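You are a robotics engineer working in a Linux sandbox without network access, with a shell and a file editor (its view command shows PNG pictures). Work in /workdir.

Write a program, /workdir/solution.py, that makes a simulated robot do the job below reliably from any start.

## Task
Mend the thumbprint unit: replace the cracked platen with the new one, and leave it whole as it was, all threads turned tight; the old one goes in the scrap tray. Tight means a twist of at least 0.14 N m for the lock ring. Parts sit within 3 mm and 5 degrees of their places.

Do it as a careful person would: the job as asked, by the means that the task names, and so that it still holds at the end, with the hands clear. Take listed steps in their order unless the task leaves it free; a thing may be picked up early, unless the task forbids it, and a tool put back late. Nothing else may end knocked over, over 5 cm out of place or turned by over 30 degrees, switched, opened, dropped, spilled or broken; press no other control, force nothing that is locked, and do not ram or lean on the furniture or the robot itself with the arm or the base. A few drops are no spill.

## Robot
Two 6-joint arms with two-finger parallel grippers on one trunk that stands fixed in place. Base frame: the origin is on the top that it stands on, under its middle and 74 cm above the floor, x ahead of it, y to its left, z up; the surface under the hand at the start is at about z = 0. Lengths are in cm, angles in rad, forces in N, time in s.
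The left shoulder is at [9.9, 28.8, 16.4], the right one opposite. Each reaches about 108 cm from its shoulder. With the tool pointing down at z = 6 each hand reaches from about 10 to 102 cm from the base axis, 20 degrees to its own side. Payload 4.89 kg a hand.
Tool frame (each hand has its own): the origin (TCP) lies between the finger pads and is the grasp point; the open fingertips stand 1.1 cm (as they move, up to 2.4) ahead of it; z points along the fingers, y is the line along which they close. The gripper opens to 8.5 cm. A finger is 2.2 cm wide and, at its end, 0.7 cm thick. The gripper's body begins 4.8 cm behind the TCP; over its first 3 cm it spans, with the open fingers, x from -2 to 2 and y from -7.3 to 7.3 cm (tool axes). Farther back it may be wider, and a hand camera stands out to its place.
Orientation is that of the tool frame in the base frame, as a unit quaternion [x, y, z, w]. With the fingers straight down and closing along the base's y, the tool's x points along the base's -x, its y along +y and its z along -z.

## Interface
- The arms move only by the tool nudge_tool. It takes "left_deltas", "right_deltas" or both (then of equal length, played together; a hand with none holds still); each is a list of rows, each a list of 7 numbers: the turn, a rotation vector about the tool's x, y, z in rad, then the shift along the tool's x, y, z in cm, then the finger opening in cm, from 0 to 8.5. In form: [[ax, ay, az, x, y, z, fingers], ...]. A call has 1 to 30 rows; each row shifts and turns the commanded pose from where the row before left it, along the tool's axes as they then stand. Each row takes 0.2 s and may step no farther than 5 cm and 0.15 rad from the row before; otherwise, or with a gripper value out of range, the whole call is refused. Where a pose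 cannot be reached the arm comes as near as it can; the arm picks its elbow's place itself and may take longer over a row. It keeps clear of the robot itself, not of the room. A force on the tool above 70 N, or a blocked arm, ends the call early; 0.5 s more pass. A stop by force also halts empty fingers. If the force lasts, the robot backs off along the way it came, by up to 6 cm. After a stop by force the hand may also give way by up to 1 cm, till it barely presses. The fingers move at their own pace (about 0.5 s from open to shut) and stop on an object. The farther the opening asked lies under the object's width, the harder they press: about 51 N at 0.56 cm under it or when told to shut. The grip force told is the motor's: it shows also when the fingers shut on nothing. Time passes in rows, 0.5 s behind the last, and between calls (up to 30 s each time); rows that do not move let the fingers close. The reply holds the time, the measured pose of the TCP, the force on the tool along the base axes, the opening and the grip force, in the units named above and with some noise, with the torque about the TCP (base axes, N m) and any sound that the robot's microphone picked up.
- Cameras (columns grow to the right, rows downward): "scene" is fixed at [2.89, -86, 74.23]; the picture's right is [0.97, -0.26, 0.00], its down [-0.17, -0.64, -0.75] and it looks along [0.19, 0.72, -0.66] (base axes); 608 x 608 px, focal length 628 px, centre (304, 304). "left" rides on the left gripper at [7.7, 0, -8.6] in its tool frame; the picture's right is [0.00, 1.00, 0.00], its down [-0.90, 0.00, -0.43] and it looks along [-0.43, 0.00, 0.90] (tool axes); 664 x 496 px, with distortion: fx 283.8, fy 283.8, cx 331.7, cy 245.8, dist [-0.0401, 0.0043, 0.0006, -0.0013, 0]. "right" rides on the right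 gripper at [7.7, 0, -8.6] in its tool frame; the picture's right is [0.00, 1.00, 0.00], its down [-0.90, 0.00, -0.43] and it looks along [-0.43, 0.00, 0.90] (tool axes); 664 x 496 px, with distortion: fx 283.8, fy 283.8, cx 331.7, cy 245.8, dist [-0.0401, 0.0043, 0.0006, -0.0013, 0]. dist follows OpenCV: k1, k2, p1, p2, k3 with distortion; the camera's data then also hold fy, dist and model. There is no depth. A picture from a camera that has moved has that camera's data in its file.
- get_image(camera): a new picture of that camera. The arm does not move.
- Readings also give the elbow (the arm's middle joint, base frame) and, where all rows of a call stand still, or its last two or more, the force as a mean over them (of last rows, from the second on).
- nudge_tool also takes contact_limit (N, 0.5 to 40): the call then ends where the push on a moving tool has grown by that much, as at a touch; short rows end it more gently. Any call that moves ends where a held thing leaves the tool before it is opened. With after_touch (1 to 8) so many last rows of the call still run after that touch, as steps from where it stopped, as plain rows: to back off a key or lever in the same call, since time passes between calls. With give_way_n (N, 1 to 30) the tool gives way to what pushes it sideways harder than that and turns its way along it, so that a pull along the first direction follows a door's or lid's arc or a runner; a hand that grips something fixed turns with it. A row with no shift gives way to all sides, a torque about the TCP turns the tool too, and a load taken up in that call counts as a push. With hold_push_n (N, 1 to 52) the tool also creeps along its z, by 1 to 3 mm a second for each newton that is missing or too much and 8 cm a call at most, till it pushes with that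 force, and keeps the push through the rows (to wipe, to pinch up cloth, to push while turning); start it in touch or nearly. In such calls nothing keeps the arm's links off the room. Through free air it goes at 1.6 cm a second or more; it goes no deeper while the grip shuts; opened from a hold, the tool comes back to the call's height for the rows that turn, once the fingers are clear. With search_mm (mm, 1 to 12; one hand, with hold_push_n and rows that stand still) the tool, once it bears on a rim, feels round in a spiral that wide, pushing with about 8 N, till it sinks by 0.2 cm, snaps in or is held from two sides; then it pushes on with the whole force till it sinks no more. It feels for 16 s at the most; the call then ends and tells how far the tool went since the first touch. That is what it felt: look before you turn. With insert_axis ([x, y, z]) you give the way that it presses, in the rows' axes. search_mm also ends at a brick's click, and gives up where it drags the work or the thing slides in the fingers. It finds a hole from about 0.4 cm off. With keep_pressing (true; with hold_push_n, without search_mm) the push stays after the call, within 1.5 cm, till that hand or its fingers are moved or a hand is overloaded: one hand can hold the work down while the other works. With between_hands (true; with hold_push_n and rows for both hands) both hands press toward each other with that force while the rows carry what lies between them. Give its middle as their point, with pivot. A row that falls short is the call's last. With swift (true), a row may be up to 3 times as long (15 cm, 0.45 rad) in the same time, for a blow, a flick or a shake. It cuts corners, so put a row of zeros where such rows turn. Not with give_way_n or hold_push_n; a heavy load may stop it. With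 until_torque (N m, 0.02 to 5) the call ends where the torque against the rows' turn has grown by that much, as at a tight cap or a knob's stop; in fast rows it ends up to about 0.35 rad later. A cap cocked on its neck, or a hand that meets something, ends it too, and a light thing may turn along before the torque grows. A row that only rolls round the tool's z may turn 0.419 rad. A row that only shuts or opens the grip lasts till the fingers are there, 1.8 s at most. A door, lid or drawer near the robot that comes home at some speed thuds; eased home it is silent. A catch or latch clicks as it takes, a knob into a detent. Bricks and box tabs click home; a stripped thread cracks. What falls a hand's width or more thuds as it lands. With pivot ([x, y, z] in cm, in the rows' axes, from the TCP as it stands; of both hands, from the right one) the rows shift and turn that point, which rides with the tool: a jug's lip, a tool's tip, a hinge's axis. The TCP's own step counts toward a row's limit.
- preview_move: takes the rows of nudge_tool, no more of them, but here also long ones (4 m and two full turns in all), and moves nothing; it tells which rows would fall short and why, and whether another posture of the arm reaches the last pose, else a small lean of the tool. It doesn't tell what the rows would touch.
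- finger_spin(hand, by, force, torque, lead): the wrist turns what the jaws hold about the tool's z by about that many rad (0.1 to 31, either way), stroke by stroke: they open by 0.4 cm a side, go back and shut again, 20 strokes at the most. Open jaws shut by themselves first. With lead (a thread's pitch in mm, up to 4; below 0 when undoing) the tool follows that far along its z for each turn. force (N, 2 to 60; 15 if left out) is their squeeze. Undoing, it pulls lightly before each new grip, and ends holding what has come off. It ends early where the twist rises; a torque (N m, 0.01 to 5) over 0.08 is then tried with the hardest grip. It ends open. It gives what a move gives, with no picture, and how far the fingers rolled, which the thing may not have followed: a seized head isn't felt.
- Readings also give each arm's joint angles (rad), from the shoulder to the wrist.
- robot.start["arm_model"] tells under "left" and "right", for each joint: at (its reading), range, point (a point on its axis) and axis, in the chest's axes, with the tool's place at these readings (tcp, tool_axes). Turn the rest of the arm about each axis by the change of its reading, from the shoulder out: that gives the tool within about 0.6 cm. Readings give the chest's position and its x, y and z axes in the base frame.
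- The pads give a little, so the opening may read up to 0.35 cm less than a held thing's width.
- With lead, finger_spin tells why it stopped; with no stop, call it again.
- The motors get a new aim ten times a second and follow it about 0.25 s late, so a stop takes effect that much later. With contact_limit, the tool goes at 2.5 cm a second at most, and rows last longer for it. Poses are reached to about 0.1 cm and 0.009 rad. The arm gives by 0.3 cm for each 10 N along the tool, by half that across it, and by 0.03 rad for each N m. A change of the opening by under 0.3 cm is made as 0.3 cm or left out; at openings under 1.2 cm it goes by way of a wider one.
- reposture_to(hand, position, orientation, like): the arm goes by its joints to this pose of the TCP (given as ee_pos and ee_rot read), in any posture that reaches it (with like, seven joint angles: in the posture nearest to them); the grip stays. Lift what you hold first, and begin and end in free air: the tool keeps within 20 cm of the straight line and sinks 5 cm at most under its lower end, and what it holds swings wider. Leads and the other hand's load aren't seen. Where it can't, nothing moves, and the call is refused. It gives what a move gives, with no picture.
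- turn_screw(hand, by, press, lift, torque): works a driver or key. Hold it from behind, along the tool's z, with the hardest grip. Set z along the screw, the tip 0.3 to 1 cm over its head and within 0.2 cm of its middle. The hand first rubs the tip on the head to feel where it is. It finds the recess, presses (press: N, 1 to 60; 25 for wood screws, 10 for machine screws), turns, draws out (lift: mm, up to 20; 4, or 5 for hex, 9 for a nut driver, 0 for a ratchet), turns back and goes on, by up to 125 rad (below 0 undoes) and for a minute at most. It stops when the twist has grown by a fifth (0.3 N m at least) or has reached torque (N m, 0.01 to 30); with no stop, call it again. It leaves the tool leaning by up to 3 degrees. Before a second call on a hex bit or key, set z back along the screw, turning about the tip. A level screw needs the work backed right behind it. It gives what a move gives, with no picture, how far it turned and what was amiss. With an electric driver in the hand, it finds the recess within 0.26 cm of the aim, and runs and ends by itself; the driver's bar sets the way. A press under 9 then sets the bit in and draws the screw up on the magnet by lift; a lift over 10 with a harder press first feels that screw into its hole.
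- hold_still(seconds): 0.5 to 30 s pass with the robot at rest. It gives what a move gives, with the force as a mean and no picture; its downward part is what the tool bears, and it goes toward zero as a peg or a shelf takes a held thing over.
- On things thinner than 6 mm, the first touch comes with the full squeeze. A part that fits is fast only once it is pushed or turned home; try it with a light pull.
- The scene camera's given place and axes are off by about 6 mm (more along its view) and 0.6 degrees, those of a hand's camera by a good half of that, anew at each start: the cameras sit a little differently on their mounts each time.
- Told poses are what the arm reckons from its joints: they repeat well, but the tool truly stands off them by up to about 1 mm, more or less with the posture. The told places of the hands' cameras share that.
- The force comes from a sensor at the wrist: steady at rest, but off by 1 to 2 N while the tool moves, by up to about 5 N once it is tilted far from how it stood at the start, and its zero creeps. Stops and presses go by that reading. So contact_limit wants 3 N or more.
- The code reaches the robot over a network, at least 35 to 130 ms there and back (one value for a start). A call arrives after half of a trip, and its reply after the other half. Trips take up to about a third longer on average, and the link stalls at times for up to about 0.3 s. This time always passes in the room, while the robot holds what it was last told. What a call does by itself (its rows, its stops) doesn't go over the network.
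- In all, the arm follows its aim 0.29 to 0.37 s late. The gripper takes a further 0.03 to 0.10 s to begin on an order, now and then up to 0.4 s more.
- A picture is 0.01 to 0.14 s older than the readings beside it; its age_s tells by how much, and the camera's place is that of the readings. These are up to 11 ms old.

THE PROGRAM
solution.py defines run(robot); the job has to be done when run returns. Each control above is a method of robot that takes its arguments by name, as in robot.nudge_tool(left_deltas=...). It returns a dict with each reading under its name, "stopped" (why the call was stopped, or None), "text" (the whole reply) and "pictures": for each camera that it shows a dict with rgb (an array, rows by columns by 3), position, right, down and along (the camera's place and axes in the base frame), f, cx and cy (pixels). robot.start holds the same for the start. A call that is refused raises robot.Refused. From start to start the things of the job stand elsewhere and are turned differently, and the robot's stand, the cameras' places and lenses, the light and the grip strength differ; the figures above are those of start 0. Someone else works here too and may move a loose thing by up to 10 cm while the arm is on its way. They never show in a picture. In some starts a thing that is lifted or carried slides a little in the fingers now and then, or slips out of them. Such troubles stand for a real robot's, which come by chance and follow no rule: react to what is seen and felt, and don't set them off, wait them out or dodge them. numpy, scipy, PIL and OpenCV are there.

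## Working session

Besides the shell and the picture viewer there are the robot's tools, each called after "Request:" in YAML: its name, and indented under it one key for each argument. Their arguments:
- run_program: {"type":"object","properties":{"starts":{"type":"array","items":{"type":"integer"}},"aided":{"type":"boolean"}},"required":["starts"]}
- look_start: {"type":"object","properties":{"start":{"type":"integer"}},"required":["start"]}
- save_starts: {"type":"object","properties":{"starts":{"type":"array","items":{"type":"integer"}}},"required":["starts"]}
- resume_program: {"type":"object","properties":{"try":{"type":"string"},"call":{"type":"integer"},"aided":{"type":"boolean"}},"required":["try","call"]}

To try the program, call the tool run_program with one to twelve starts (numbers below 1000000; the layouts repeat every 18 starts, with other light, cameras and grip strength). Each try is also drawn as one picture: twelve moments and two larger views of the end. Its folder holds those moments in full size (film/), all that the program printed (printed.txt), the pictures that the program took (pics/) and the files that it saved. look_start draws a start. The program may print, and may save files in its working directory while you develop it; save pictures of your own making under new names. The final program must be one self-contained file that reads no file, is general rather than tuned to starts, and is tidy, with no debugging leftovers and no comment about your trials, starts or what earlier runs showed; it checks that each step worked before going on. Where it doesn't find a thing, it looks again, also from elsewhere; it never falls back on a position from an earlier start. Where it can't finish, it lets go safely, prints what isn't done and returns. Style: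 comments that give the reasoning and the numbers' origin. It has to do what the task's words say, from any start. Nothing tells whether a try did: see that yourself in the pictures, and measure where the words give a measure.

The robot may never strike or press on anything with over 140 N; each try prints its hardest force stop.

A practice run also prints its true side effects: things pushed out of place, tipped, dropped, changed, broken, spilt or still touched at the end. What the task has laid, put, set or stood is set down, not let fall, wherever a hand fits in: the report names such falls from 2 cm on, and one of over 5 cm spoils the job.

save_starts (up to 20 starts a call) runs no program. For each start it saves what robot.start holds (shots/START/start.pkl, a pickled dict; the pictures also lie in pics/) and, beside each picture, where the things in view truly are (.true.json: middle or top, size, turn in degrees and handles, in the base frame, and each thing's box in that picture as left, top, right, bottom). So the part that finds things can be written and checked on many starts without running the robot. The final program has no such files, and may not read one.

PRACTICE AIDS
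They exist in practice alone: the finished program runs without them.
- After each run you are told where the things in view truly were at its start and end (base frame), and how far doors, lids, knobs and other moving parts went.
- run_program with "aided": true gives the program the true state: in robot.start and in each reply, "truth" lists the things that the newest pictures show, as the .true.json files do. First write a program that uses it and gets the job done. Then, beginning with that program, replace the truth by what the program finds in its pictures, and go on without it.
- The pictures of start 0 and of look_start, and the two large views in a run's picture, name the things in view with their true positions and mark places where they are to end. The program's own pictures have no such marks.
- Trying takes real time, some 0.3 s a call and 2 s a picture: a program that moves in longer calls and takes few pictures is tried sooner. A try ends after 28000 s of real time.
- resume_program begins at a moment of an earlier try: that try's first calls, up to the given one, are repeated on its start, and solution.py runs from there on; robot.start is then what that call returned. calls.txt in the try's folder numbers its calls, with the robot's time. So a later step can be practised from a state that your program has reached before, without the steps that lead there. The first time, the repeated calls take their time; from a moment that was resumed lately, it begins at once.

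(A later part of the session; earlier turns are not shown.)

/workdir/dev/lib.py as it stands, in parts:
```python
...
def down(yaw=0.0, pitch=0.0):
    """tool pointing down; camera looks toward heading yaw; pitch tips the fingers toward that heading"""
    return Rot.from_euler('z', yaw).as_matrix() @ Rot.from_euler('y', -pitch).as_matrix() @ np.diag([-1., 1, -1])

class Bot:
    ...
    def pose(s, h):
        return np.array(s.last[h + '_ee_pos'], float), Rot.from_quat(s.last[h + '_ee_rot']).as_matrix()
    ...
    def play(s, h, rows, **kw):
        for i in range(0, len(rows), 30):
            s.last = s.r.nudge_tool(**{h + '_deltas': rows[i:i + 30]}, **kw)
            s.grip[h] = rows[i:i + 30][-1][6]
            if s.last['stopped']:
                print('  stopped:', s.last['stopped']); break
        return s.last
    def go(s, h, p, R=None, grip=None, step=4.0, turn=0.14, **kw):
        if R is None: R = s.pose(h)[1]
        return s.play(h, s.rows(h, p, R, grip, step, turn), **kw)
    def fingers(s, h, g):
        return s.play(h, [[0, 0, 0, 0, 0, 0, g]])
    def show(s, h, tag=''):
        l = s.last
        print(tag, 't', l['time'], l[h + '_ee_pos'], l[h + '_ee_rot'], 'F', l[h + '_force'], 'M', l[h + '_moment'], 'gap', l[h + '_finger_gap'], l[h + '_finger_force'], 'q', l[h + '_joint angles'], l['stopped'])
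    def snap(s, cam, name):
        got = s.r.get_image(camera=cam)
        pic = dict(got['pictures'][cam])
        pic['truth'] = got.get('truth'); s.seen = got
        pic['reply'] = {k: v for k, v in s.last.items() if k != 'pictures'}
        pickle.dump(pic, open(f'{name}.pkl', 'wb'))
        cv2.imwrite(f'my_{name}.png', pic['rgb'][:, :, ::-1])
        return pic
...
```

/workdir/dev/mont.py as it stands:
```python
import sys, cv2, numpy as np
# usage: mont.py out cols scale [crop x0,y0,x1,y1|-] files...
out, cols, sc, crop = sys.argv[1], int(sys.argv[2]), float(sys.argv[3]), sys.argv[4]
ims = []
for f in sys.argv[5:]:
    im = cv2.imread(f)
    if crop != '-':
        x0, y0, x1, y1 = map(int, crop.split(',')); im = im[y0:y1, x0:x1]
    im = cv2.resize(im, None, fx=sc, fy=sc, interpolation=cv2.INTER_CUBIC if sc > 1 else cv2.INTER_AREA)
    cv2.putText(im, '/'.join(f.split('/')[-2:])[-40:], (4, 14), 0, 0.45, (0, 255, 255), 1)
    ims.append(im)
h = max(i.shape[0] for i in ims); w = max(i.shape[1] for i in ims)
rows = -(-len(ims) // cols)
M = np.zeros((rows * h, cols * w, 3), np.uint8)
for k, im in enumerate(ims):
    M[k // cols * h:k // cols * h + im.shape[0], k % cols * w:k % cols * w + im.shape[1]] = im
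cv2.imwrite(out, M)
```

```bash
cd /workdir; grep -v -E '^(left_|chest|right_|time)' runs/005_start1/printed.txt | cut -c1-330; python3 dev/mont.py /tmp/b.png 3 1.9 170,110,500,420 runs/005_start1/my_guide*.png runs/005_start1/my_ring*.png runs/005_start1/my_spin5.png
```

```text
  stopped: stopped in row 13 (right hand): the force on the tool changed by as much as was asked; the commanded pose now lies on the row's line, as far along as the tool got
touch 8.5 t 9.5 [23.99, -21.94, 1.12] [-0.491, 0.871, 0.0, 0.001] F [0.4, 0.4, 1.0] M [-0.01, 0.0, 0.02] gap 8.51 0.2 q [0.319, -0.192, 0.0, 2.756, 2.566, 1.571, -0.709] stopped in row 13 (right hand): the force on the tool changed by as much as was asked; the commanded pose now lies on the row's line, as far along as the tool g
  stopped: stopped in row 8 (right hand): the force on the tool changed by as much as was asked; the commanded pose now lies on the row's line, as far along as the tool got
touch 5.5 t 14.1 [24.07, -21.96, 2.04] [-0.492, 0.871, 0.0, 0.0] F [0.3, 0.1, 0.9] M [0.0, 0.01, 0.0] gap 5.47 0.1 q [0.318, -0.236, 0.0, 2.74, 2.505, 1.571, -0.71] stopped in row 8 (right hand): the force on the tool changed by as much as was asked; the commanded pose now lies on the row's line, as far along as the tool got
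  stopped: stopped in row 7 (right hand): the force on the tool changed by as much as was asked; the commanded pose now lies on the row's line, as far along as the tool got
touch 4.4 t 18.6 [24.03, -22.03, 2.23] [-0.492, 0.871, 0.0, 0.0] F [-0.1, 0.0, 0.4] M [-0.02, -0.02, -0.01] gap 4.42 0.1 q [0.314, -0.25, 0.0, 2.738, 2.491, 1.571, -0.714] stopped in row 7 (right hand): the force on the tool changed by as much as was asked; the commanded pose now lies on the row's line, as far along as the tool 
  stopped: stopped in row 6 (right hand): the force on the tool changed by as much as was asked; the commanded pose now lies on the row's line, as far along as the tool got
touch 3.0 t 22.9 [23.95, -22.01, 2.39] [-0.495, 0.869, 0.0, 0.0] F [0.2, -0.3, 0.4] M [0.04, -0.01, -0.01] gap 3.01 0.1 q [0.318, -0.257, 0.0, 2.737, 2.478, 1.571, -0.719] stopped in row 6 (right hand): the force on the tool changed by as much as was asked; the commanded pose now lies on the row's line, as far along as the tool 
  stopped: stopped in row 6 (right hand): the force on the tool changed by as much as was asked; the commanded pose now lies on the row's line, as far along as the tool got
touch 0 t 26.5 [24.02, -22.0, 2.41] [-0.492, 0.871, 0.0, 0.0] F [0.0, 0.1, 0.7] M [-0.02, 0.01, -0.01] gap 0.0 32.6 q [0.316, -0.257, 0.0, 2.735, 2.477, 1.571, -0.712] stopped in row 6 (right hand): the force on the tool changed by as much as was asked; the commanded pose now lies on the row's line, as far along as the tool got
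 t 33.5 [23.95, -4.51, 8.26] [-0.495, 0.869, 0.001, 0.0] F [0.3, 0.5, 0.2] M [-0.06, 0.03, 0.0] gap 8.51 0.0 q [0.794, 0.009, 0.0, 2.302, 2.311, 1.569, -0.243] None
grip t 35.5 [23.91, -4.51, 8.29] [-0.495, 0.869, 0.0, 0.0] F [1.0, -0.4, 0.6] M [0.0, 0.1, 0.01] gap 5.47 19.7 q [0.796, 0.009, 0.0, 2.3, 2.309, 1.571, -0.241] None
lift t 36.7 [23.91, -4.51, 8.29] [-0.495, 0.869, 0.0, 0.0] F [1.9, -0.3, -0.1] M [0.19, 0.49, -0.07] gap 5.47 19.3 q [0.798, 0.009, 0.0, 2.3, 2.309, 1.571, -0.239] None
lift t 37.6 [23.91, -4.51, 8.29] [-0.495, 0.869, 0.0, -0.001] F [0.6, 0.3, -3.6] M [0.15, 0.17, -0.01] gap 5.47 19.4 q [0.798, 0.009, 0.0, 2.3, 2.309, 1.571, -0.239] None
lift t 38.5 [23.92, -4.49, 8.59] [-0.495, 0.869, -0.002, 0.001] F [0.1, -0.5, -0.6] M [0.07, 0.0, -0.01] gap 5.47 19.7 q [0.799, 0.003, 0.0, 2.297, 2.302, 1.574, -0.237] None
lift t 39.4 [23.92, -4.48, 8.65] [-0.495, 0.869, -0.002, 0.001] F [0.0, -0.1, -0.5] M [0.01, -0.01, -0.01] gap 5.47 19.6 q [0.798, 0.002, 0.0, 2.297, 2.299, 1.574, -0.237] None
lift t 40.3 [23.92, -4.48, 8.75] [-0.495, 0.869, -0.002, 0.001] F [0.3, -0.1, -0.3] M [0.03, 0.03, -0.01] gap 5.47 19.7 q [0.798, 0.0, 0.0, 2.295, 2.295, 1.574, -0.237] None
lift t 41.2 [23.93, -4.49, 8.92] [-0.495, 0.869, -0.002, 0.001] F [0.1, -0.2, -0.4] M [0.03, -0.01, -0.02] gap 5.47 19.6 q [0.798, -0.003, 0.0, 2.293, 2.29, 1.574, -0.237] None
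lift t 42.1 [23.95, -4.49, 9.02] [-0.495, 0.869, -0.002, 0.001] F [0.0, -0.4, -0.6] M [0.05, -0.02, -0.02] gap 5.47 20.4 q [0.798, -0.005, 0.0, 2.292, 2.286, 1.574, -0.237] None
lift t 43.0 [23.95, -4.49, 9.1] [-0.495, 0.869, -0.002, 0.001] F [0.1, -0.2, -0.5] M [0.03, -0.01, 0.0] gap 5.47 19.6 q [0.798, -0.007, 0.0, 2.29, 2.283, 1.574, -0.237] None
 t 44.9 [24.01, -4.55, 15.02] [-0.492, 0.871, 0.001, -0.002] F [0.6, -0.5, -0.5] M [0.07, 0.07, -0.01] gap 5.47 19.3 q [0.792, -0.11, 0.0, 2.197, 2.084, 1.567, -0.236] None
  stopped: stopped in row 7 (right hand): the force on the tool changed by as much as was asked; the commanded pose now lies on the row's line, as far along as the tool got
down t 50.1 [24.0, -22.03, 3.21] [-0.492, 0.87, 0.0, 0.001] F [0.3, -0.1, 0.7] M [0.0, -0.02, 0.01] gap 5.47 19.3 q [0.314, -0.297, 0.0, 2.724, 2.429, 1.569, -0.714] stopped in row 7 (right hand): the force on the tool changed by as much as was asked; the commanded pose now lies on the row's line, as far along as the tool got
[{'name': 'thumbprint unit', 'centre': [24.0, -4.5, 3.2], 'size': [13.0, 12.0, 6.3], 'yaw': -31.0, 'tilt': 0, 'foot_top_z': [0.0, 6.3]}, {'name': 'platen', 'centre': [35.2, -17.4, 1.6], 'size': [2.8, 2.8, 3.2], 'yaw': -25.0, 'tilt': 0, 'foot_top_z': [0.0, 3.2]}, {'name': 'lock ring', 'centre': [24.0, -4.5, 7.0], 'size': [4.4, 4.
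fingers rolled: -3.002
strokes: 4
spin t 92.4 [23.92, -4.49, 8.66] [0.825, -0.565, -0.004, -0.001] F [0.4, 0.0, 0.3] M [0.0, 0.03, 0.02] gap 6.66 0.0 q [0.792, 0.0, 0.0, 2.297, 2.297, 1.564, -1.148] None
[{'name': 'lock ring', 'centre': [23.9, -4.5, 7.1], 'size': [4.4, 4.4, 2.8], 'yaw': 142.0, 'tilt': 0, 'foot_top_z': [5.7, 8.5]}]
fingers rolled: -3.002
strokes: 3
spin t 112.2 [23.85, -4.51, 8.78] [0.989, -0.145, -0.003, 0.005] F [0.4, -0.3, -0.1] M [0.04, 0.03, -0.01] gap 6.66 0.0 q [0.798, 0.002, 0.0, 2.288, 2.279, 1.571, -2.054] None
[{'name': 'lock ring', 'centre': [23.9, -4.5, 7.2], 'size': [4.4, 4.4, 2.8], 'yaw': -46.0, 'tilt': 0, 'foot_top_z': [5.7, 8.6]}]
fingers rolled: -3.002
strokes: 3
spin t 141.1 [23.82, -4.54, 8.83] [0.977, -0.215, -0.001, 0.009] F [0.4, -0.5, 0.3] M [0.07, 0.02, 0.0] gap 6.66 0.1 q [0.803, 0.002, 0.0, 2.283, 2.271, 1.58, -1.906] None
[{'name': 'lock ring', 'centre': [23.8, -4.6, 7.2], 'size': [4.4, 4.4, 2.8], 'yaw': 125.0, 'tilt': 0, 'foot_top_z': [5.8, 8.6]}]
fingers rolled: -3.002
strokes: 3
spin t 170.0 [23.77, -4.62, 8.88] [0.959, -0.282, 0.006, 0.009] F [-0.1, -0.3, 0.1] M [0.06, -0.04, 0.01] gap 6.66 0.0 q [0.81, 0.0, 0.0, 2.286, 2.276, 1.59, -1.759] None
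[{'name': 'lock ring', 'centre': [23.8, -4.7, 7.3], 'size': [4.4, 4.4, 2.8], 'yaw': -63.0, 'tilt': 0, 'foot_top_z': [5.9, 8.7]}]
fingers rolled: -3.002
strokes: 3
spin t 200.4 [23.74, -4.66, 8.93] [0.937, -0.349, 0.009, 0.01] F [0.0, -0.5, 0.6] M [0.07, -0.03, 0.0] gap 6.66 0.0 q [0.812, -0.002, 0.0, 2.285, 2.272, 1.593, -1.616] None
[{'name': 'lock ring', 'centre': [23.8, -4.7, 7.4], 'size': [4.4, 4.4, 2.8], 'yaw': 109.0, 'tilt': 0, 'foot_top_z': [5.9, 8.8]}]
fingers rolled: -3.002
strokes: 2
spin t 220.2 [23.67, -4.71, 9.05] [0.995, 0.099, 0.003, 0.002] F [0.3, -0.4, 0.2] M [0.06, 0.02, 0.0] gap 6.66 0.1 q [0.801, -0.014, 0.0, 2.3, 2.288, 1.576, -2.539] None
[{'name': 'lock ring', 'centre': [23.7, -4.7, 7.4], 'size': [4.4, 4.4, 2.8], 'yaw': -80.0, 'tilt': 0, 'foot_top_z': [6.0, 8.9]}]
```

View /tmp/b.png

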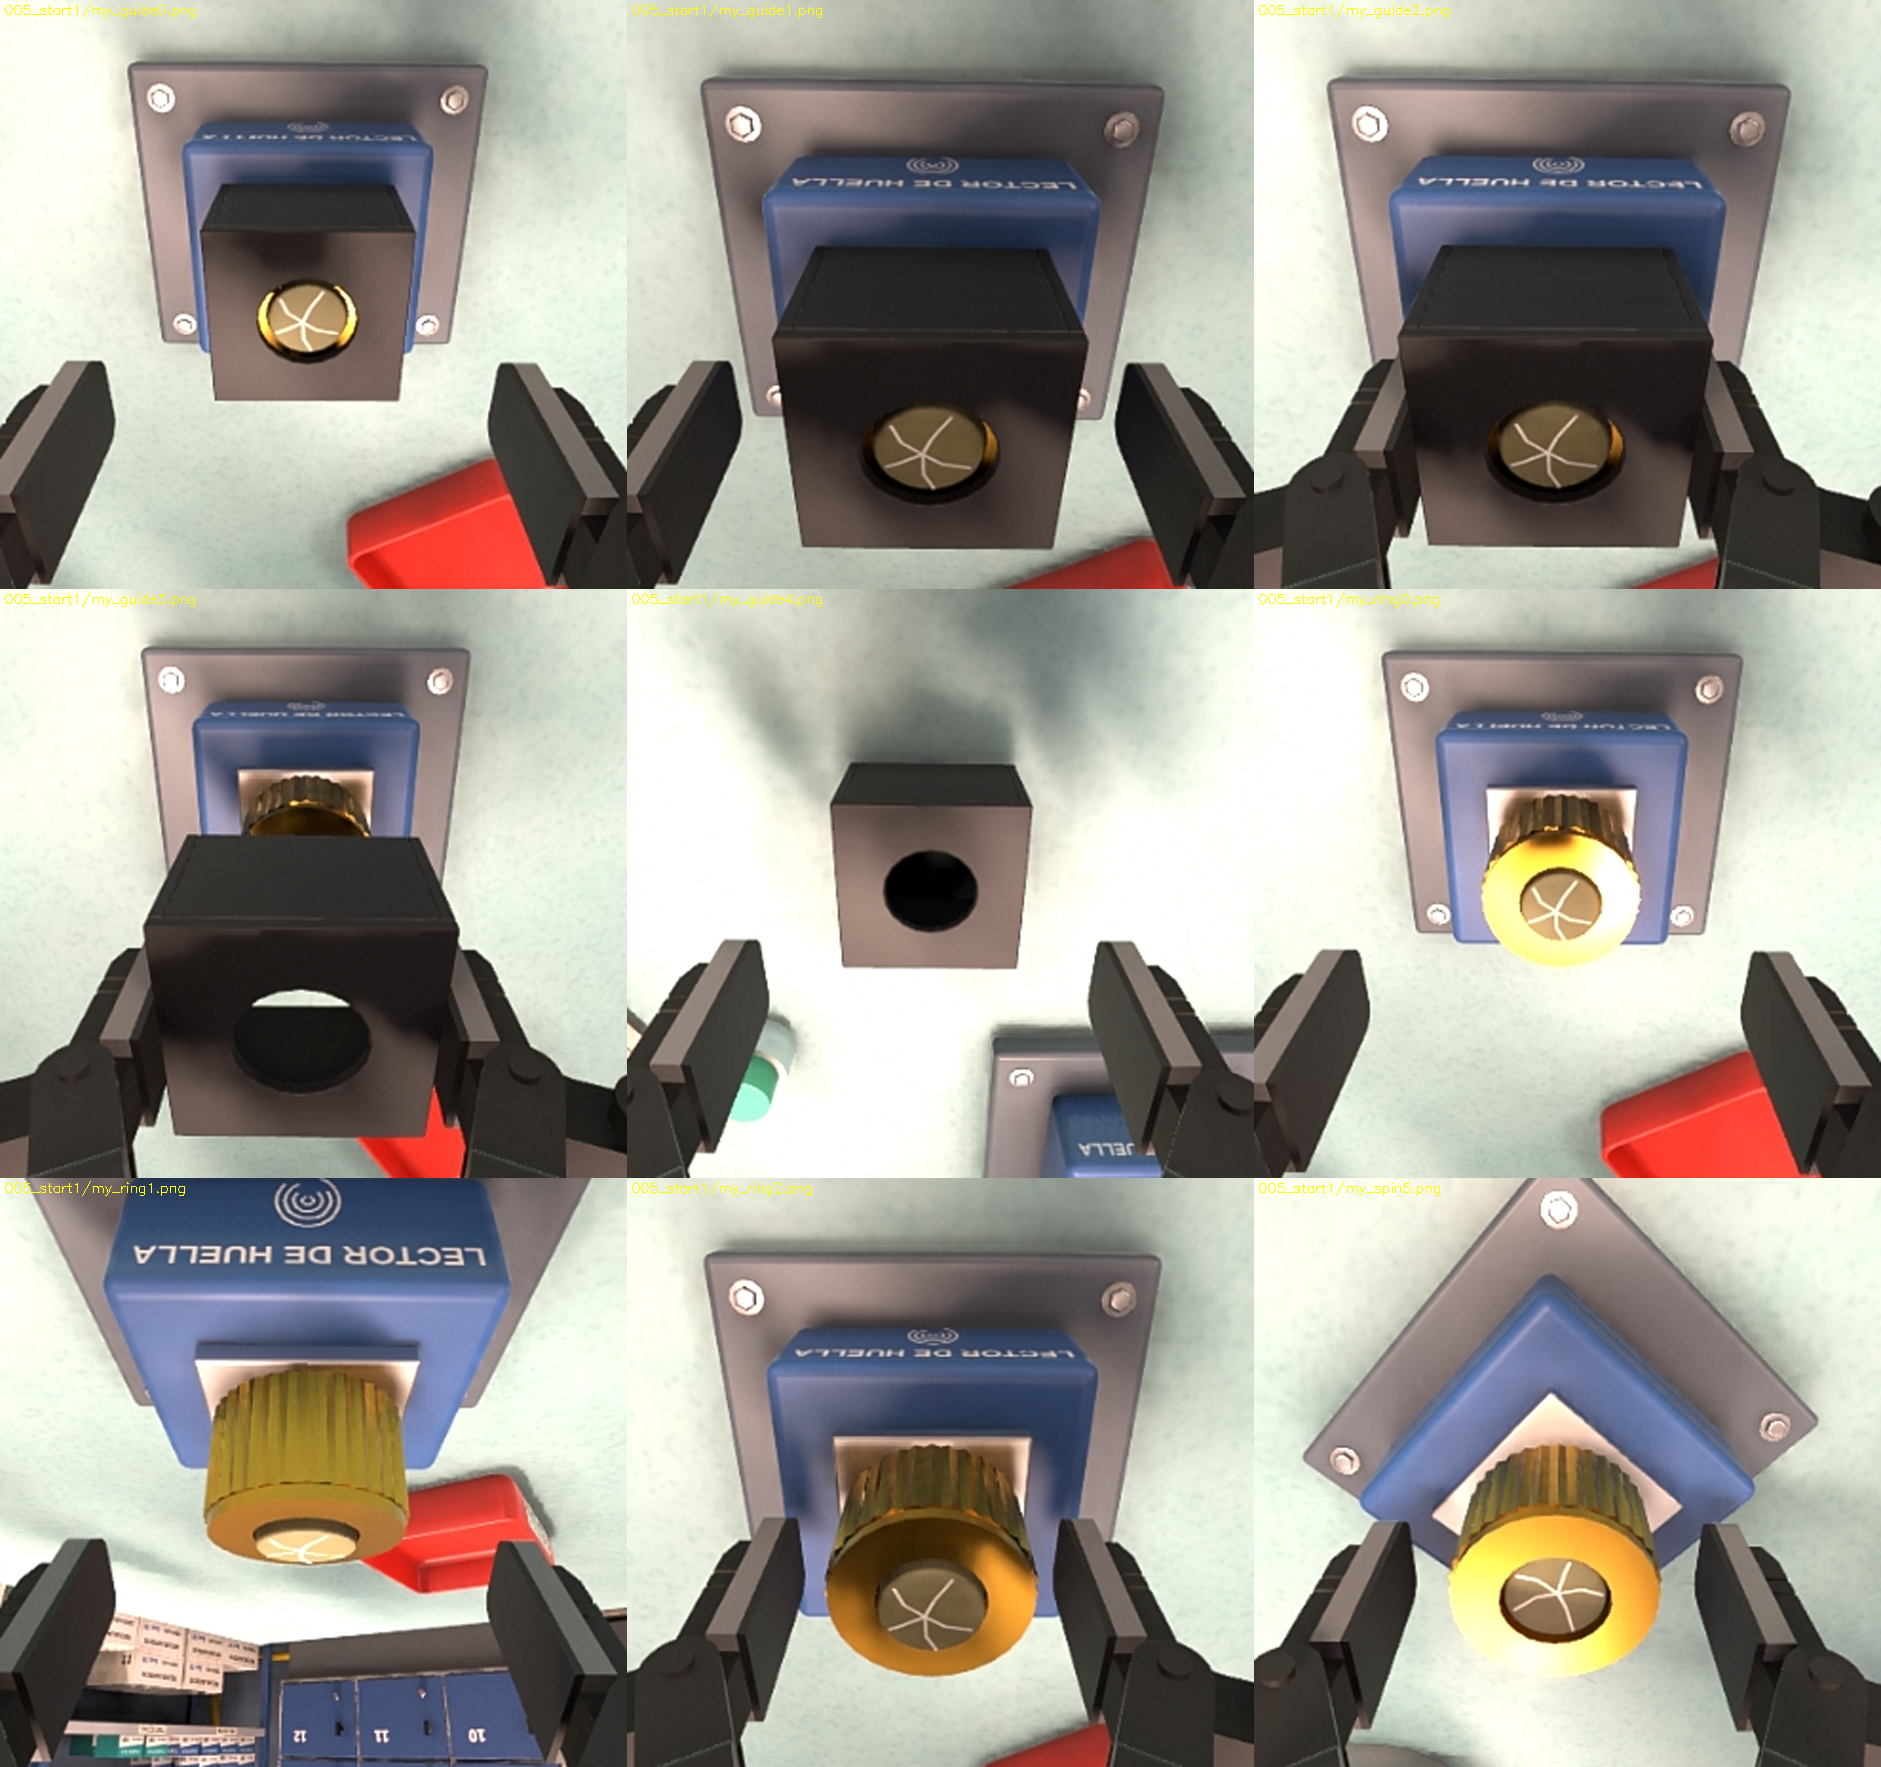

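```bash
cd /workdir; tail -3 runs/005_start1/calls.txt; cat > dev/e3.py <<'EOF'
def run(robot):
    b = Bot(robot)
    h = 'right'
    print(robot.start.keys())
    if 'right_ee_pos' not in robot.start: return
    u = np.array([23.7, -4.7, 0])
    hi, lo = np.radians(100), np.radians(14)
    z = 9.0
    for k in range(14):
        b.go(h, [u[0], u[1], z], down(lo), grip=6.0); b.go(h, [u[0], u[1], z], down(lo))
        b.fingers(h, 3.9); b.show(h, 'grip')
        rows = [[0, 0, -0.3, 0, 0, -0.15 * 0.3 / 6.283, 3.9]] * 5 + [[0, 0, 0, 0, 0, 0, 3.9]] * 3
        b.play(h, rows); b.show(h, 'turned')
        z += 0.15 * 1.5 / 6.283
        b.play(h, [[0, 0, 0, 0, 0, -0.1, 3.9]] * 3 + [[0, 0, 0, 0, 0, 0, 3.9]] * 3); b.show(h, 'pulled')
        print(b.last.get(h + '_mean force'), [t for t in b.last['truth'] if 'ring' in t['name']])
        if b.last[h + '_force'][2] > -2.5: break
        b.play(h, [[0, 0, 0, 0, 0, 0.1, 3.9]] * 3)
        b.fingers(h, 6.0)
    b.snap(h, 'off0')
    p, R = b.pose(h)
    for k in range(5):
        b.play(h, [[0, 0, 0, 0, 0, -0.2, 3.9]] * 3); b.show(h, 'lift')
    b.go(h, [u[0], u[1], 15], R, step=1); b.snap(h, 'off1'); print(b.seen['truth'])
    R = down(np.radians(59))
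    b.go(h, [16, -15, 15], R); b.go(h, [16, -15, 4.5], R)
    b.go(h, [16, -15, 2.3], R, step=0.2, contact_limit=4); b.show(h, 'down')
    b.fingers(h, 6.5); b.go(h, [16, -15, 8], R); b.snap(h, 'off2'); print(b.seen['truth'])
    b.go(h, [16, -15, 15], R, grip=8.5)
    b.go(h, [u[0], u[1], 13], R); b.snap(h, 'seal0')
    b.go(h, [u[0], u[1], 9], R); b.snap(h, 'seal1')
    b.go(h, [u[0], u[1], 9], down(np.radians(59), 0.7)); b.snap(h, 'seal2')
    b.go(h, [u[0], u[1], 13], R); b.show(h)
    print(b.seen['truth'])
EOF
cat dev/lib.py dev/e3.py > solution.py
```

```text
61 200.5 s get_image
62 220.2 s finger_spin
63 220.3 s get_image
```

Request:
resume_program:
  try: "runs/005_start1"
  call: 62
  aided: true

```text
start 1: the program ran to its end; ended at 256 s after 27 calls; force stops 0; side effects: none; picture: runs/006_start1/film.png
truly, at the start (base frame, cm): thumbprint unit middle [24.0, -4.5, 3.2], turned -31.0 degrees; platen middle [35.2, -17.4, 1.6], turned -25.0 degrees; finger guide middle [24.0, -4.5, 6.9], turned -31.0 degrees; cracked platen middle [24.0, -4.5, 7.1], turned -31.0 degrees; scrap tray top [27.0, 19.0, 0.4], turned -90.0 degrees; leaflet middle [49.1, -36.3, 13.3], turned -89.0 degrees; scrap tray middle [27.0, 19.0, 1.4], turned -90.0 degrees
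truly, at the end (base frame, cm): thumbprint unit middle [23.7, -4.7, 3.2], turned -31.0 degrees; platen middle [35.2, -17.4, 1.6], turned -25.0 degrees; platen seal middle [23.7, -4.8, 7.7], turned -31.0 degrees; lock ring middle [16.0, -15.0, 1.4], turned -35.0 degrees; finger guide middle [24.0, -22.0, 1.9], turned -31.0 degrees; cracked platen middle [23.7, -4.8, 7.1], turned -31.0 degrees; scrap tray top [27.0, 19.0, 0.4], turned -90.0 degrees; scrap tray middle [27.0, 19.0, 1.4], turned -90.0 degrees; leaflet middle [49.1, -36.3, 13.3], turned -89.0 degrees
7 [15.99, -14.95, 3.0] [-0.492, 0.871, 0.002, -0.001] F [0.1, -0.3, 0.5] M [0.08, -0.03, 0.03] gap 4.42 20.5 q [0.73, -0.208, 0.0, 2.681, 2.471, 1.566, -0.298] stopped in row 10 (right hand): the force on the tool changed by as much as was asked; the commanded pose now lies on the row's line, as far along as the tool got
[{'name': 'thumbprint unit', 'centre': [23.7, -4.7, 3.2], 'size': [13.0, 12.0, 6.3], 'yaw': -31.0, 'tilt': 0, 'foot_top_z': [0.0, 6.3]}, {'name': 'platen', 'centre': [35.2, -17.4, 1.6], 'size': [2.8, 2.8, 3.2], 'yaw': -25.0, 'tilt': 0, 'foot_top_z': [0.0, 3.2]}, {'name': 'lock ring', 'centre': [16.0, -15.0, 1.4], 'size': [4.4, 4.4, 2.8], 'yaw': -35.0, 'tilt': 0, 'foot_top_z': [0.0, 2.9]}, {'name': 'finger guide', 'centre': [24.0, -22.0, 1.9], 'size': [5.5, 5.5, 3.8], 'yaw': -31.0, 'tilt': 0, 'foot_top_z': [0.0, 3.9]}, {'name': 'cracked platen', 'centre': [23.7, -4.8, 7.1], 'size': [2.8, 2.8, 3.2], 'yaw': -31.0, 'tilt': 0, 'foot_top_z': [5.5, 8.7]}, {'name': 'scrap tray', 'top': [27.0, 19.0, 0.4], 'size': [12.0, 9.0], 'yaw': -90.0}, {'name': 'scrap tray', 'centre': [27.0, 19.0, 1.4], 'size': [13.0, 10.0, 2.8], 'yaw': -90.0, 'tilt': 0, 'foot_top_z': [0.0, 2.8]}, {'name': 'leaflet', 'centre': [49.1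, -36.3, 13.3], 'size': [42.0, 19.3, 26.5], 'yaw': -89.0, 'tilt': 0, 'foot_top_z': [0.0, 26.5]}]
 t 255.8 [23.71, -4.7, 12.96] [-0.492, 0.87, 0.003, 0.0] F [0.2, -0.4, 0.1] M [0.07, 0.0, 0.01] gap 8.51 0.1 q [0.792, -0.089, 0.0, 2.243, 2.157, 1.564, -0.237] None
[{'name': 'thumbprint unit', 'centre': [23.7, -4.7, 3.2], 'size': [13.0, 12.0, 6.3], 'yaw': -31.0, 'tilt': 0, 'foot_top_z': [0.0, 6.3]}, {'name': 'platen', 'centre': [35.2, -17.4, 1.6], 'size': [2.8, 2.8, 3.2], 'yaw': -25.0, 'tilt': 0, 'foot_top_z': [0.0, 3.2]}, {'name': 'platen seal', 'centre': [23.7, -4.8, 7.7], 'size': [3.4, 3.4, 0.8], 'yaw': -31.0, 'tilt': 0, 'foot_top_z': [7.3, 8.1]}, {'name': 'finger guide', 'centre': [24.0, -22.0, 1.9], 'size': [5.5, 5.5, 3.8], 'yaw': -31.0, 'tilt': 0, 'foot_top_z': [0.0, 3.9]}, {'name': 'cracked platen', 'centre': [23.7, -4.8, 7.1], 'size': [2.8, 2.8, 3.2], 'yaw': -31.0, 'tilt': 0, 'foot_top_z': [5.5, 8.7]}, {'name': 'scrap tray', 'top': [27.0, 19.0, 0.4], 'size': [12.0, 9.0], 'yaw': -90.0}, {'name': 'scrap tray', 'centre': [27.0, 19.0, 1.4], 'size': [13.0, 10.0, 2.8], 'yaw': -90.0, 'tilt': 0, 'foot_top_z': [0.0, 2.8]}, {'name': 'leaflet', 'centre': [49.1, -36.3, 13.3], 'size': [42.0, 19.3, 26.5], 'yaw': -89.0, 'tilt': 0, 'foot_top_z': [0.0, 26.5]}]
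```

```bash
cd /workdir; cat runs/006_start1/printed.txt | cut -c1-260; python3 dev/mont.py /tmp/b.png 3 1.9 170,110,500,420 runs/006_start1/my_*.png
```

```text
dict_keys(['stopped', 'text', 'time', 'left_ee_pos', 'left_ee_rot', 'left_force', 'left_mean force', 'left_moment', 'left_finger_gap', 'left_finger_force', 'left_joint angles', 'left_elbow', 'right_ee_pos', 'right_ee_rot', 'right_force', 'right_mean force', 'r
grip t 227.5 [23.69, -4.7, 9.0] [-0.122, 0.993, -0.002, 0.002] F [0.1, -0.8, 0.6] M [0.07, -0.03, 0.01] gap 4.42 20.3 q [0.801, -0.012, 0.0, 2.297, 2.285, 1.578, 0.557] None
turned t 229.8 [23.68, -4.7, 9.03] [0.766, -0.643, 0.002, -0.003] F [-0.1, -0.3, 0.5] M [0.03, -0.03, 0.02] gap 4.42 20.3 q [0.799, -0.016, 0.0, 2.302, 2.293, 1.574, -0.944] None
pulled t 231.7 [23.68, -4.71, 9.36] [0.766, -0.643, 0.002, -0.003] F [0.0, -0.5, -1.2] M [0.08, -0.04, 0.0] gap 4.42 20.0 q [0.799, -0.023, 0.0, 2.299, 2.283, 1.574, -0.944] None
[0.16, -0.36, -1.29] []
lift t 233.1 [23.65, -4.74, 9.96] [0.766, -0.643, 0.002, -0.003] F [0.1, -0.4, -1.4] M [0.05, 0.0, 0.0] gap 4.42 20.2 q [0.799, -0.035, 0.0, 2.29, 2.262, 1.574, -0.944] None
lift t 234.4 [23.68, -4.73, 10.58] [0.766, -0.643, 0.002, -0.003] F [0.2, -0.5, -1.7] M [0.08, -0.01, 0.01] gap 4.42 20.3 q [0.799, -0.047, 0.0, 2.281, 2.241, 1.574, -0.944] None
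lift t 235.7 [23.67, -4.73, 11.17] [0.766, -0.643, 0.002, -0.003] F [0.1, -0.3, -1.3] M [0.04, -0.01, -0.01] gap 4.42 20.1 q [0.799, -0.059, 0.0, 2.272, 2.22, 1.574, -0.944] None
lift t 237.0 [23.65, -4.74, 11.82] [0.766, -0.643, 0.002, -0.003] F [0.3, -0.5, -1.8] M [0.07, 0.03, 0.0] gap 4.42 19.9 q [0.799, -0.07, 0.0, 2.264, 2.199, 1.574, -0.944] None
lift t 238.3 [23.66, -4.75, 12.42] [0.766, -0.643, 0.002, -0.003] F [-0.1, -0.5, -1.4] M [0.07, -0.04, -0.01] gap 4.42 20.2 q [0.799, -0.082, 0.0, 2.255, 2.18, 1.574, -0.944] None
[{'name': 'thumbprint unit', 'centre': [23.7, -4.7, 3.2], 'size': [13.0, 12.0, 6.3], 'yaw': -31.0, 'tilt': 0, 'foot_top_z': [0.0, 6.3]}, {'name': 'platen', 'centre': [35.2, -17.4, 1.6], 'size': [2.8, 2.8, 3.2], 'yaw': -25.0, 'tilt': 0, 'foot_top_z': [0.0, 3.2]
  stopped: stopped in row 10 (right hand): the force on the tool changed by as much as was asked; the commanded pose now lies on the row's line, as far along as the tool got
down t 245.7 [15.99, -14.95, 3.0] [-0.492, 0.871, 0.002, -0.001] F [0.1, -0.3, 0.5] M [0.08, -0.03, 0.03] gap 4.42 20.5 q [0.73, -0.208, 0.0, 2.681, 2.471, 1.566, -0.298] stopped in row 10 (right hand): the force on the tool changed by as much as was asked; th
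[{'name': 'thumbprint unit', 'centre': [23.7, -4.7, 3.2], 'size': [13.0, 12.0, 6.3], 'yaw': -31.0, 'tilt': 0, 'foot_top_z': [0.0, 6.3]}, {'name': 'platen', 'centre': [35.2, -17.4, 1.6], 'size': [2.8, 2.8, 3.2], 'yaw': -25.0, 'tilt': 0, 'foot_top_z': [0.0, 3.2]
 t 255.8 [23.71, -4.7, 12.96] [-0.492, 0.87, 0.003, 0.0] F [0.2, -0.4, 0.1] M [0.07, 0.0, 0.01] gap 8.51 0.1 q [0.792, -0.089, 0.0, 2.243, 2.157, 1.564, -0.237] None
[{'name': 'thumbprint unit', 'centre': [23.7, -4.7, 3.2], 'size': [13.0, 12.0, 6.3], 'yaw': -31.0, 'tilt': 0, 'foot_top_z': [0.0, 6.3]}, {'name': 'platen', 'centre': [35.2, -17.4, 1.6], 'size': [2.8, 2.8, 3.2], 'yaw': -25.0, 'tilt': 0, 'foot_top_z': [0.0, 3.2]
```

View /tmp/b.png

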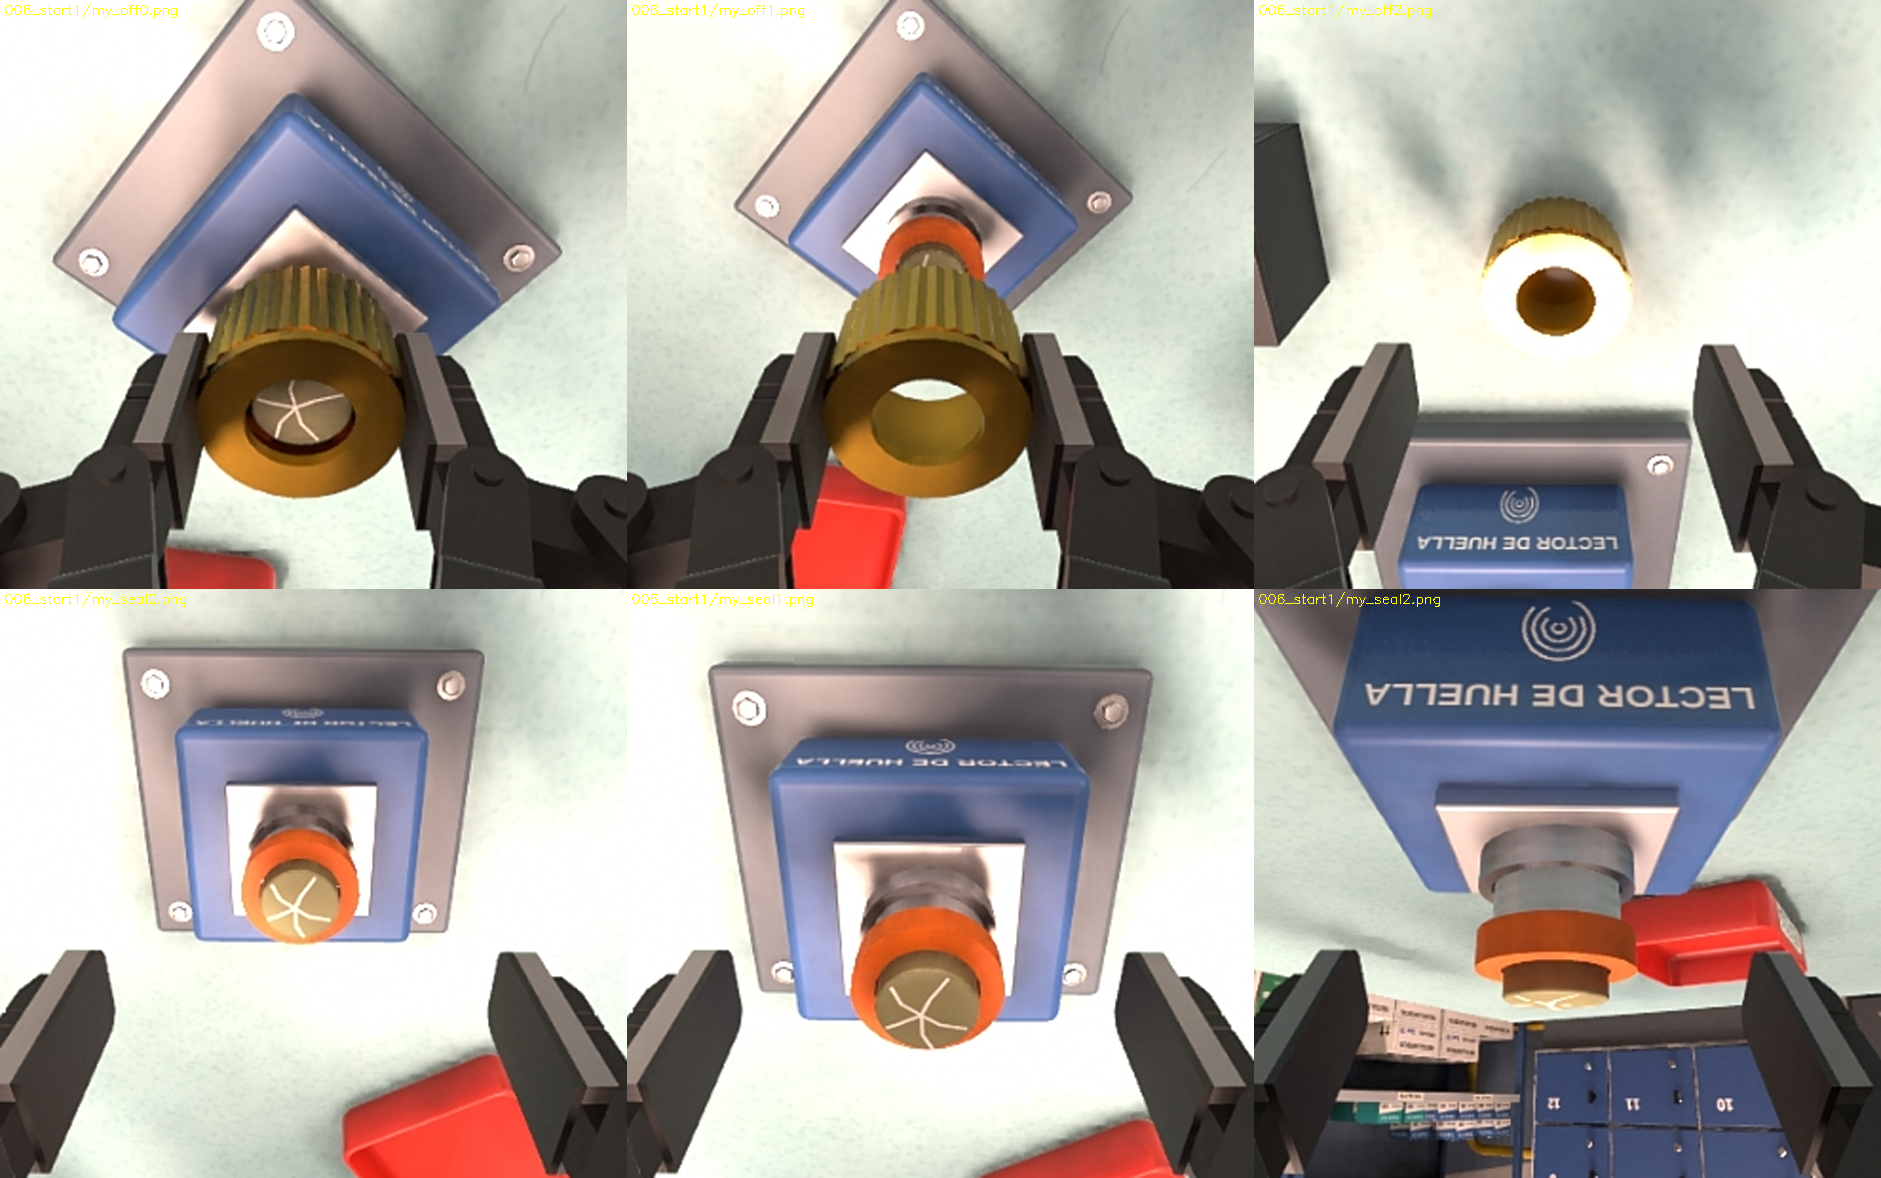

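```bash
cd /workdir; tail -3 runs/006_start1/calls.txt; cat > dev/e4.py <<'EOF'
def run(robot):
    b = Bot(robot)
    h = 'right'
    u = np.array([23.7, -4.75, 0]); R = down(np.radians(59))
    def at(p, z, **k): b.go(h, [p[0], p[1], z], R, **k)
    def tr(*names): print('   TRUTH', [(t['name'], t.get('centre'), t['yaw'], t.get('tilt'), t.get('foot_top_z')) for t in b.seen['truth'] if t['name'] in names])
    def lift(g, n=6, d=0.1):
        for k in range(n):
            b.play(h, [[0, 0, 0, 0, 0, -d, g]]); b.show(h, 'lift')
    S = [14, -23]
    at(u, 9.7, grip=5); at(u, 9.7)
    b.fingers(h, 3.2); b.show(h, 'seal grip'); b.snap(h, 'a_seal')
    lift(3.2); at(u, 14, step=1); b.snap(h, 'b_seal'); tr('platen seal', 'cracked platen')
    at(S, 14); at(S, 3.4); at(S, 1.5, step=0.1, contact_limit=3); b.show(h, 'down')
    b.play(h, [[0, 0, 0, 0, 0, -0.05, 3.2]])
    b.fingers(h, 5); at(S, 7); b.snap(h, 'c_seal'); tr('platen seal')
    at(S, 14); at(u, 14); at(u, 11); b.snap(h, 'd_old'); at(u, 9.0); at(u, 9.0)
    b.fingers(h, 2.3); b.show(h, 'old grip'); b.snap(h, 'e_old')
    lift(2.3); at(u, 15, step=1); b.snap(h, 'f_old')
    T = [27, 19]
    at(T, 15); b.snap(h, 'g_tray'); at(T, 5); at(T, 2.5, step=0.2, contact_limit=3); b.show(h, 'down')
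    b.fingers(h, 4.5); at(T, 9); b.snap(h, 'h_tray'); tr('cracked platen'); at(T, 15)
    at(u, 15); at(u, 9, grip=6); b.snap(h, 'i_neck'); at(u, 15)
    P = [35.2, -17.4]
    at(P, 15); at(P, 3.6, grip=5); at(P, 3.6); b.fingers(h, 2.3); b.show(h, 'new grip'); b.snap(h, 'j_new')
    at(P, 15); at(u, 15); at(u, 10.5); at(u, 10.5); b.snap(h, 'k_new')
    at(u, 8.5, step=0.1, contact_limit=4); b.show(h, 'in')
    b.play(h, [[0, 0, 0, 0, 0, 0, 2.3]] * 5, hold_push_n=15); b.show(h, 'pushed'); print(b.last['text'][-300:])
    lift(2.3, 3)
    b.play(h, [[0, 0, 0, 0, 0, 0, 2.3]] * 5, hold_push_n=15); b.show(h, 'pushed')
    b.fingers(h, 5); at(u, 12); b.snap(h, 'l_new'); tr('platen', 'thumbprint unit')
    at(u, 14); at(S, 14); at(S, 2.45); at(S, 2.45); b.fingers(h, 3.2); b.show(h, 'seal grip')
    at(S, 14); at(u, 14); at(u, 11.5); at(u, 11.5); b.snap(h, 'm_seal')
    at(u, 9.3, step=0.1, contact_limit=4); b.show(h, 'on')
    b.fingers(h, 5); at(u, 12); b.snap(h, 'n_seal'); tr('platen', 'platen seal', 'thumbprint unit')
    G = [16, -15]
    at(u, 14, grip=6.5); at(G, 14); at(G, 3.0); at(G, 3.0); b.fingers(h, 3.9); b.show(h, 'ring grip')
    at(G, 14); R = down(np.radians(100)); at(u, 14); at(u, 12.3); at(u, 12.3); b.snap(h, 'o_ring')
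    at(u, 8.5, step=0.1, contact_limit=4); b.show(h, 'on'); b.snap(h, 'p_ring'); tr('lock ring')
    b.play(h, [[0, 0, 0, 0, 0, 0, 3.9]])
EOF
cat dev/lib.py dev/e4.py > solution.py
```

```text
87 253.9 s nudge_tool
88 254.0 s get_image
89 255.8 s nudge_tool
```

Request:
resume_program:
  try: "runs/006_start1"
  call: 89
  aided: true

```text
start 1: the program ran to its end; ended at 383 s after 95 calls; force stops 0; side effects: tr ring is still touched; picture: runs/007_start1/film.png
truly, at the start (base frame, cm): thumbprint unit middle [24.0, -4.5, 3.2], turned -31.0 degrees; platen middle [35.2, -17.4, 1.6], turned -25.0 degrees; finger guide middle [24.0, -4.5, 6.9], turned -31.0 degrees; cracked platen middle [24.0, -4.5, 7.1], turned -31.0 degrees; scrap tray top [27.0, 19.0, 0.4], turned -90.0 degrees; leaflet middle [49.1, -36.3, 13.3], turned -89.0 degrees; scrap tray middle [27.0, 19.0, 1.4], turned -90.0 degrees
truly, at the end (base frame, cm): thumbprint unit middle [23.7, -4.7, 3.2], turned -31.0 degrees; platen middle [23.8, -4.7, 7.1], turned -24.0 degrees; lock ring middle [23.7, -4.7, 7.7], turned 6.0 degrees; finger guide middle [24.0, -22.0, 1.9], turned -31.0 degrees; scrap tray top [27.0, 19.0, 0.4], turned -90.0 degrees; scrap tray middle [27.0, 19.0, 1.4], turned -90.0 degrees; leaflet middle [49.1, -36.3, 13.3], turned -89.0 degrees
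 9.12] [-0.492, 0.87, -0.001, 0.0] F [-2.9, -3.4, 14.3] M [-0.03, 0.1, 0.0] gap 2.75 19.7 q [0.798, -0.014, 0.0, 2.295, 2.279, 1.573, -0.232] None
5
right_finger_force: 19.7
right_joint angles: [0.798, -0.014, 0.0, 2.295, 2.279, 1.573, -0.232]
right_elbow: [5.1, -41.9, 58.92]
right joints allow a turn about the tool's z of: [3.142, -2.793]
chest position: [0.02, 0.0, 16.39]
chest axes: [[1.0, 0.0, 0.0001], [0.0, 1.0, 0.0], [-0.0001, 0.0, 1.0]]
lift t 338.7 [23.74, -4.7, 9.11] [-0.492, 0.87, -0.001, 0.0] F [-2.5, -2.4, 11.7] M [-0.05, 0.04, 0.02] gap 2.75 19.7 q [0.798, -0.014, 0.0, 2.295, 2.279, 1.573, -0.232] None
lift t 339.6 [23.74, -4.69, 9.11] [-0.492, 0.87, -0.001, 0.0] F [-1.8, -1.8, 9.0] M [-0.01, 0.0, 0.02] gap 2.75 20.3 q [0.798, -0.014, 0.0, 2.295, 2.279, 1.573, -0.232] None
lift t 340.5 [23.74, -4.69, 9.11] [-0.492, 0.87, -0.001, 0.0] F [-1.7, -2.1, 7.4] M [0.04, 0.03, 0.01] gap 2.75 19.5 q [0.798, -0.014, 0.0, 2.295, 2.279, 1.573, -0.232] None
pushed t 342.2 [23.74, -4.69, 9.11] [-0.492, 0.87, -0.001, 0.0] F [-3.1, -3.8, 13.4] M [0.01, -0.07, 0.03] gap 2.75 19.9 q [0.798, -0.014, 0.0, 2.295, 2.279, 1.573, -0.234] None
   TRUTH [('thumbprint unit', [23.7, -4.7, 3.2], -31.0, 0, [0.0, 6.3]), ('platen', [23.8, -4.7, 7.1], -24.0, 0, [5.5, 8.7])]
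seal grip t 350.8 [14.08, -23.01, 9.87] [-0.493, 0.87, 0.002, 0.0] F [0.4, -0.6, 0.5] M [0.08, 0.03, 0.02] gap 3.17 0.2 q [0.457, -0.862, 0.0, 2.691, 1.827, 1.567, -0.574] None
on t 361.0 [23.74, -4.72, 9.18] [-0.493, 0.87, -0.004, 0.0] F [-0.1, -0.6, 0.2] M [0.09, -0.02, 0.02] gap 3.17 0.0 q [0.801, -0.014, 0.0, 2.293, 2.278, 1.58, -0.23] None
   TRUTH [('thumbprint unit', [23.7, -4.7, 3.2], -31.0, 0, [0.0, 6.3]), ('platen', [23.8, -4.7, 7.1], -24.0, 0, [5.5, 8.7])]
ring grip t 369.5 [16.01, -15.01, 3.01] [-0.489, 0.872, -0.003, 0.003] F [0.0, -0.1, 0.6] M [0.03, 0.01, 0.01] gap 4.42 19.7 q [0.737, -0.208, 0.0, 2.683, 2.478, 1.576, -0.284] None
  stopped: stopped in row 30 (right hand): the force on the tool changed by as much as was asked; the commanded pose now lies on the row's line, as far along as the tool got
on t 381.9 [23.67, -4.69, 9.31] [0.767, -0.642, -0.002, 0.001] F [0.1, -0.4, -0.2] M [0.08, -0.05, 0.01] gap 4.42 20.3 q [0.796, -0.019, 0.0, 2.293, 2.271, 1.567, -0.951] stopped in row 30 (right hand): the force on the tool changed by as much as was asked; the commanded pose now lies on the row's line, as far along as the tool got
   TRUTH [('lock ring', [23.7, -4.7, 7.7], 6.0, 1, [6.3, 9.2])]
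```

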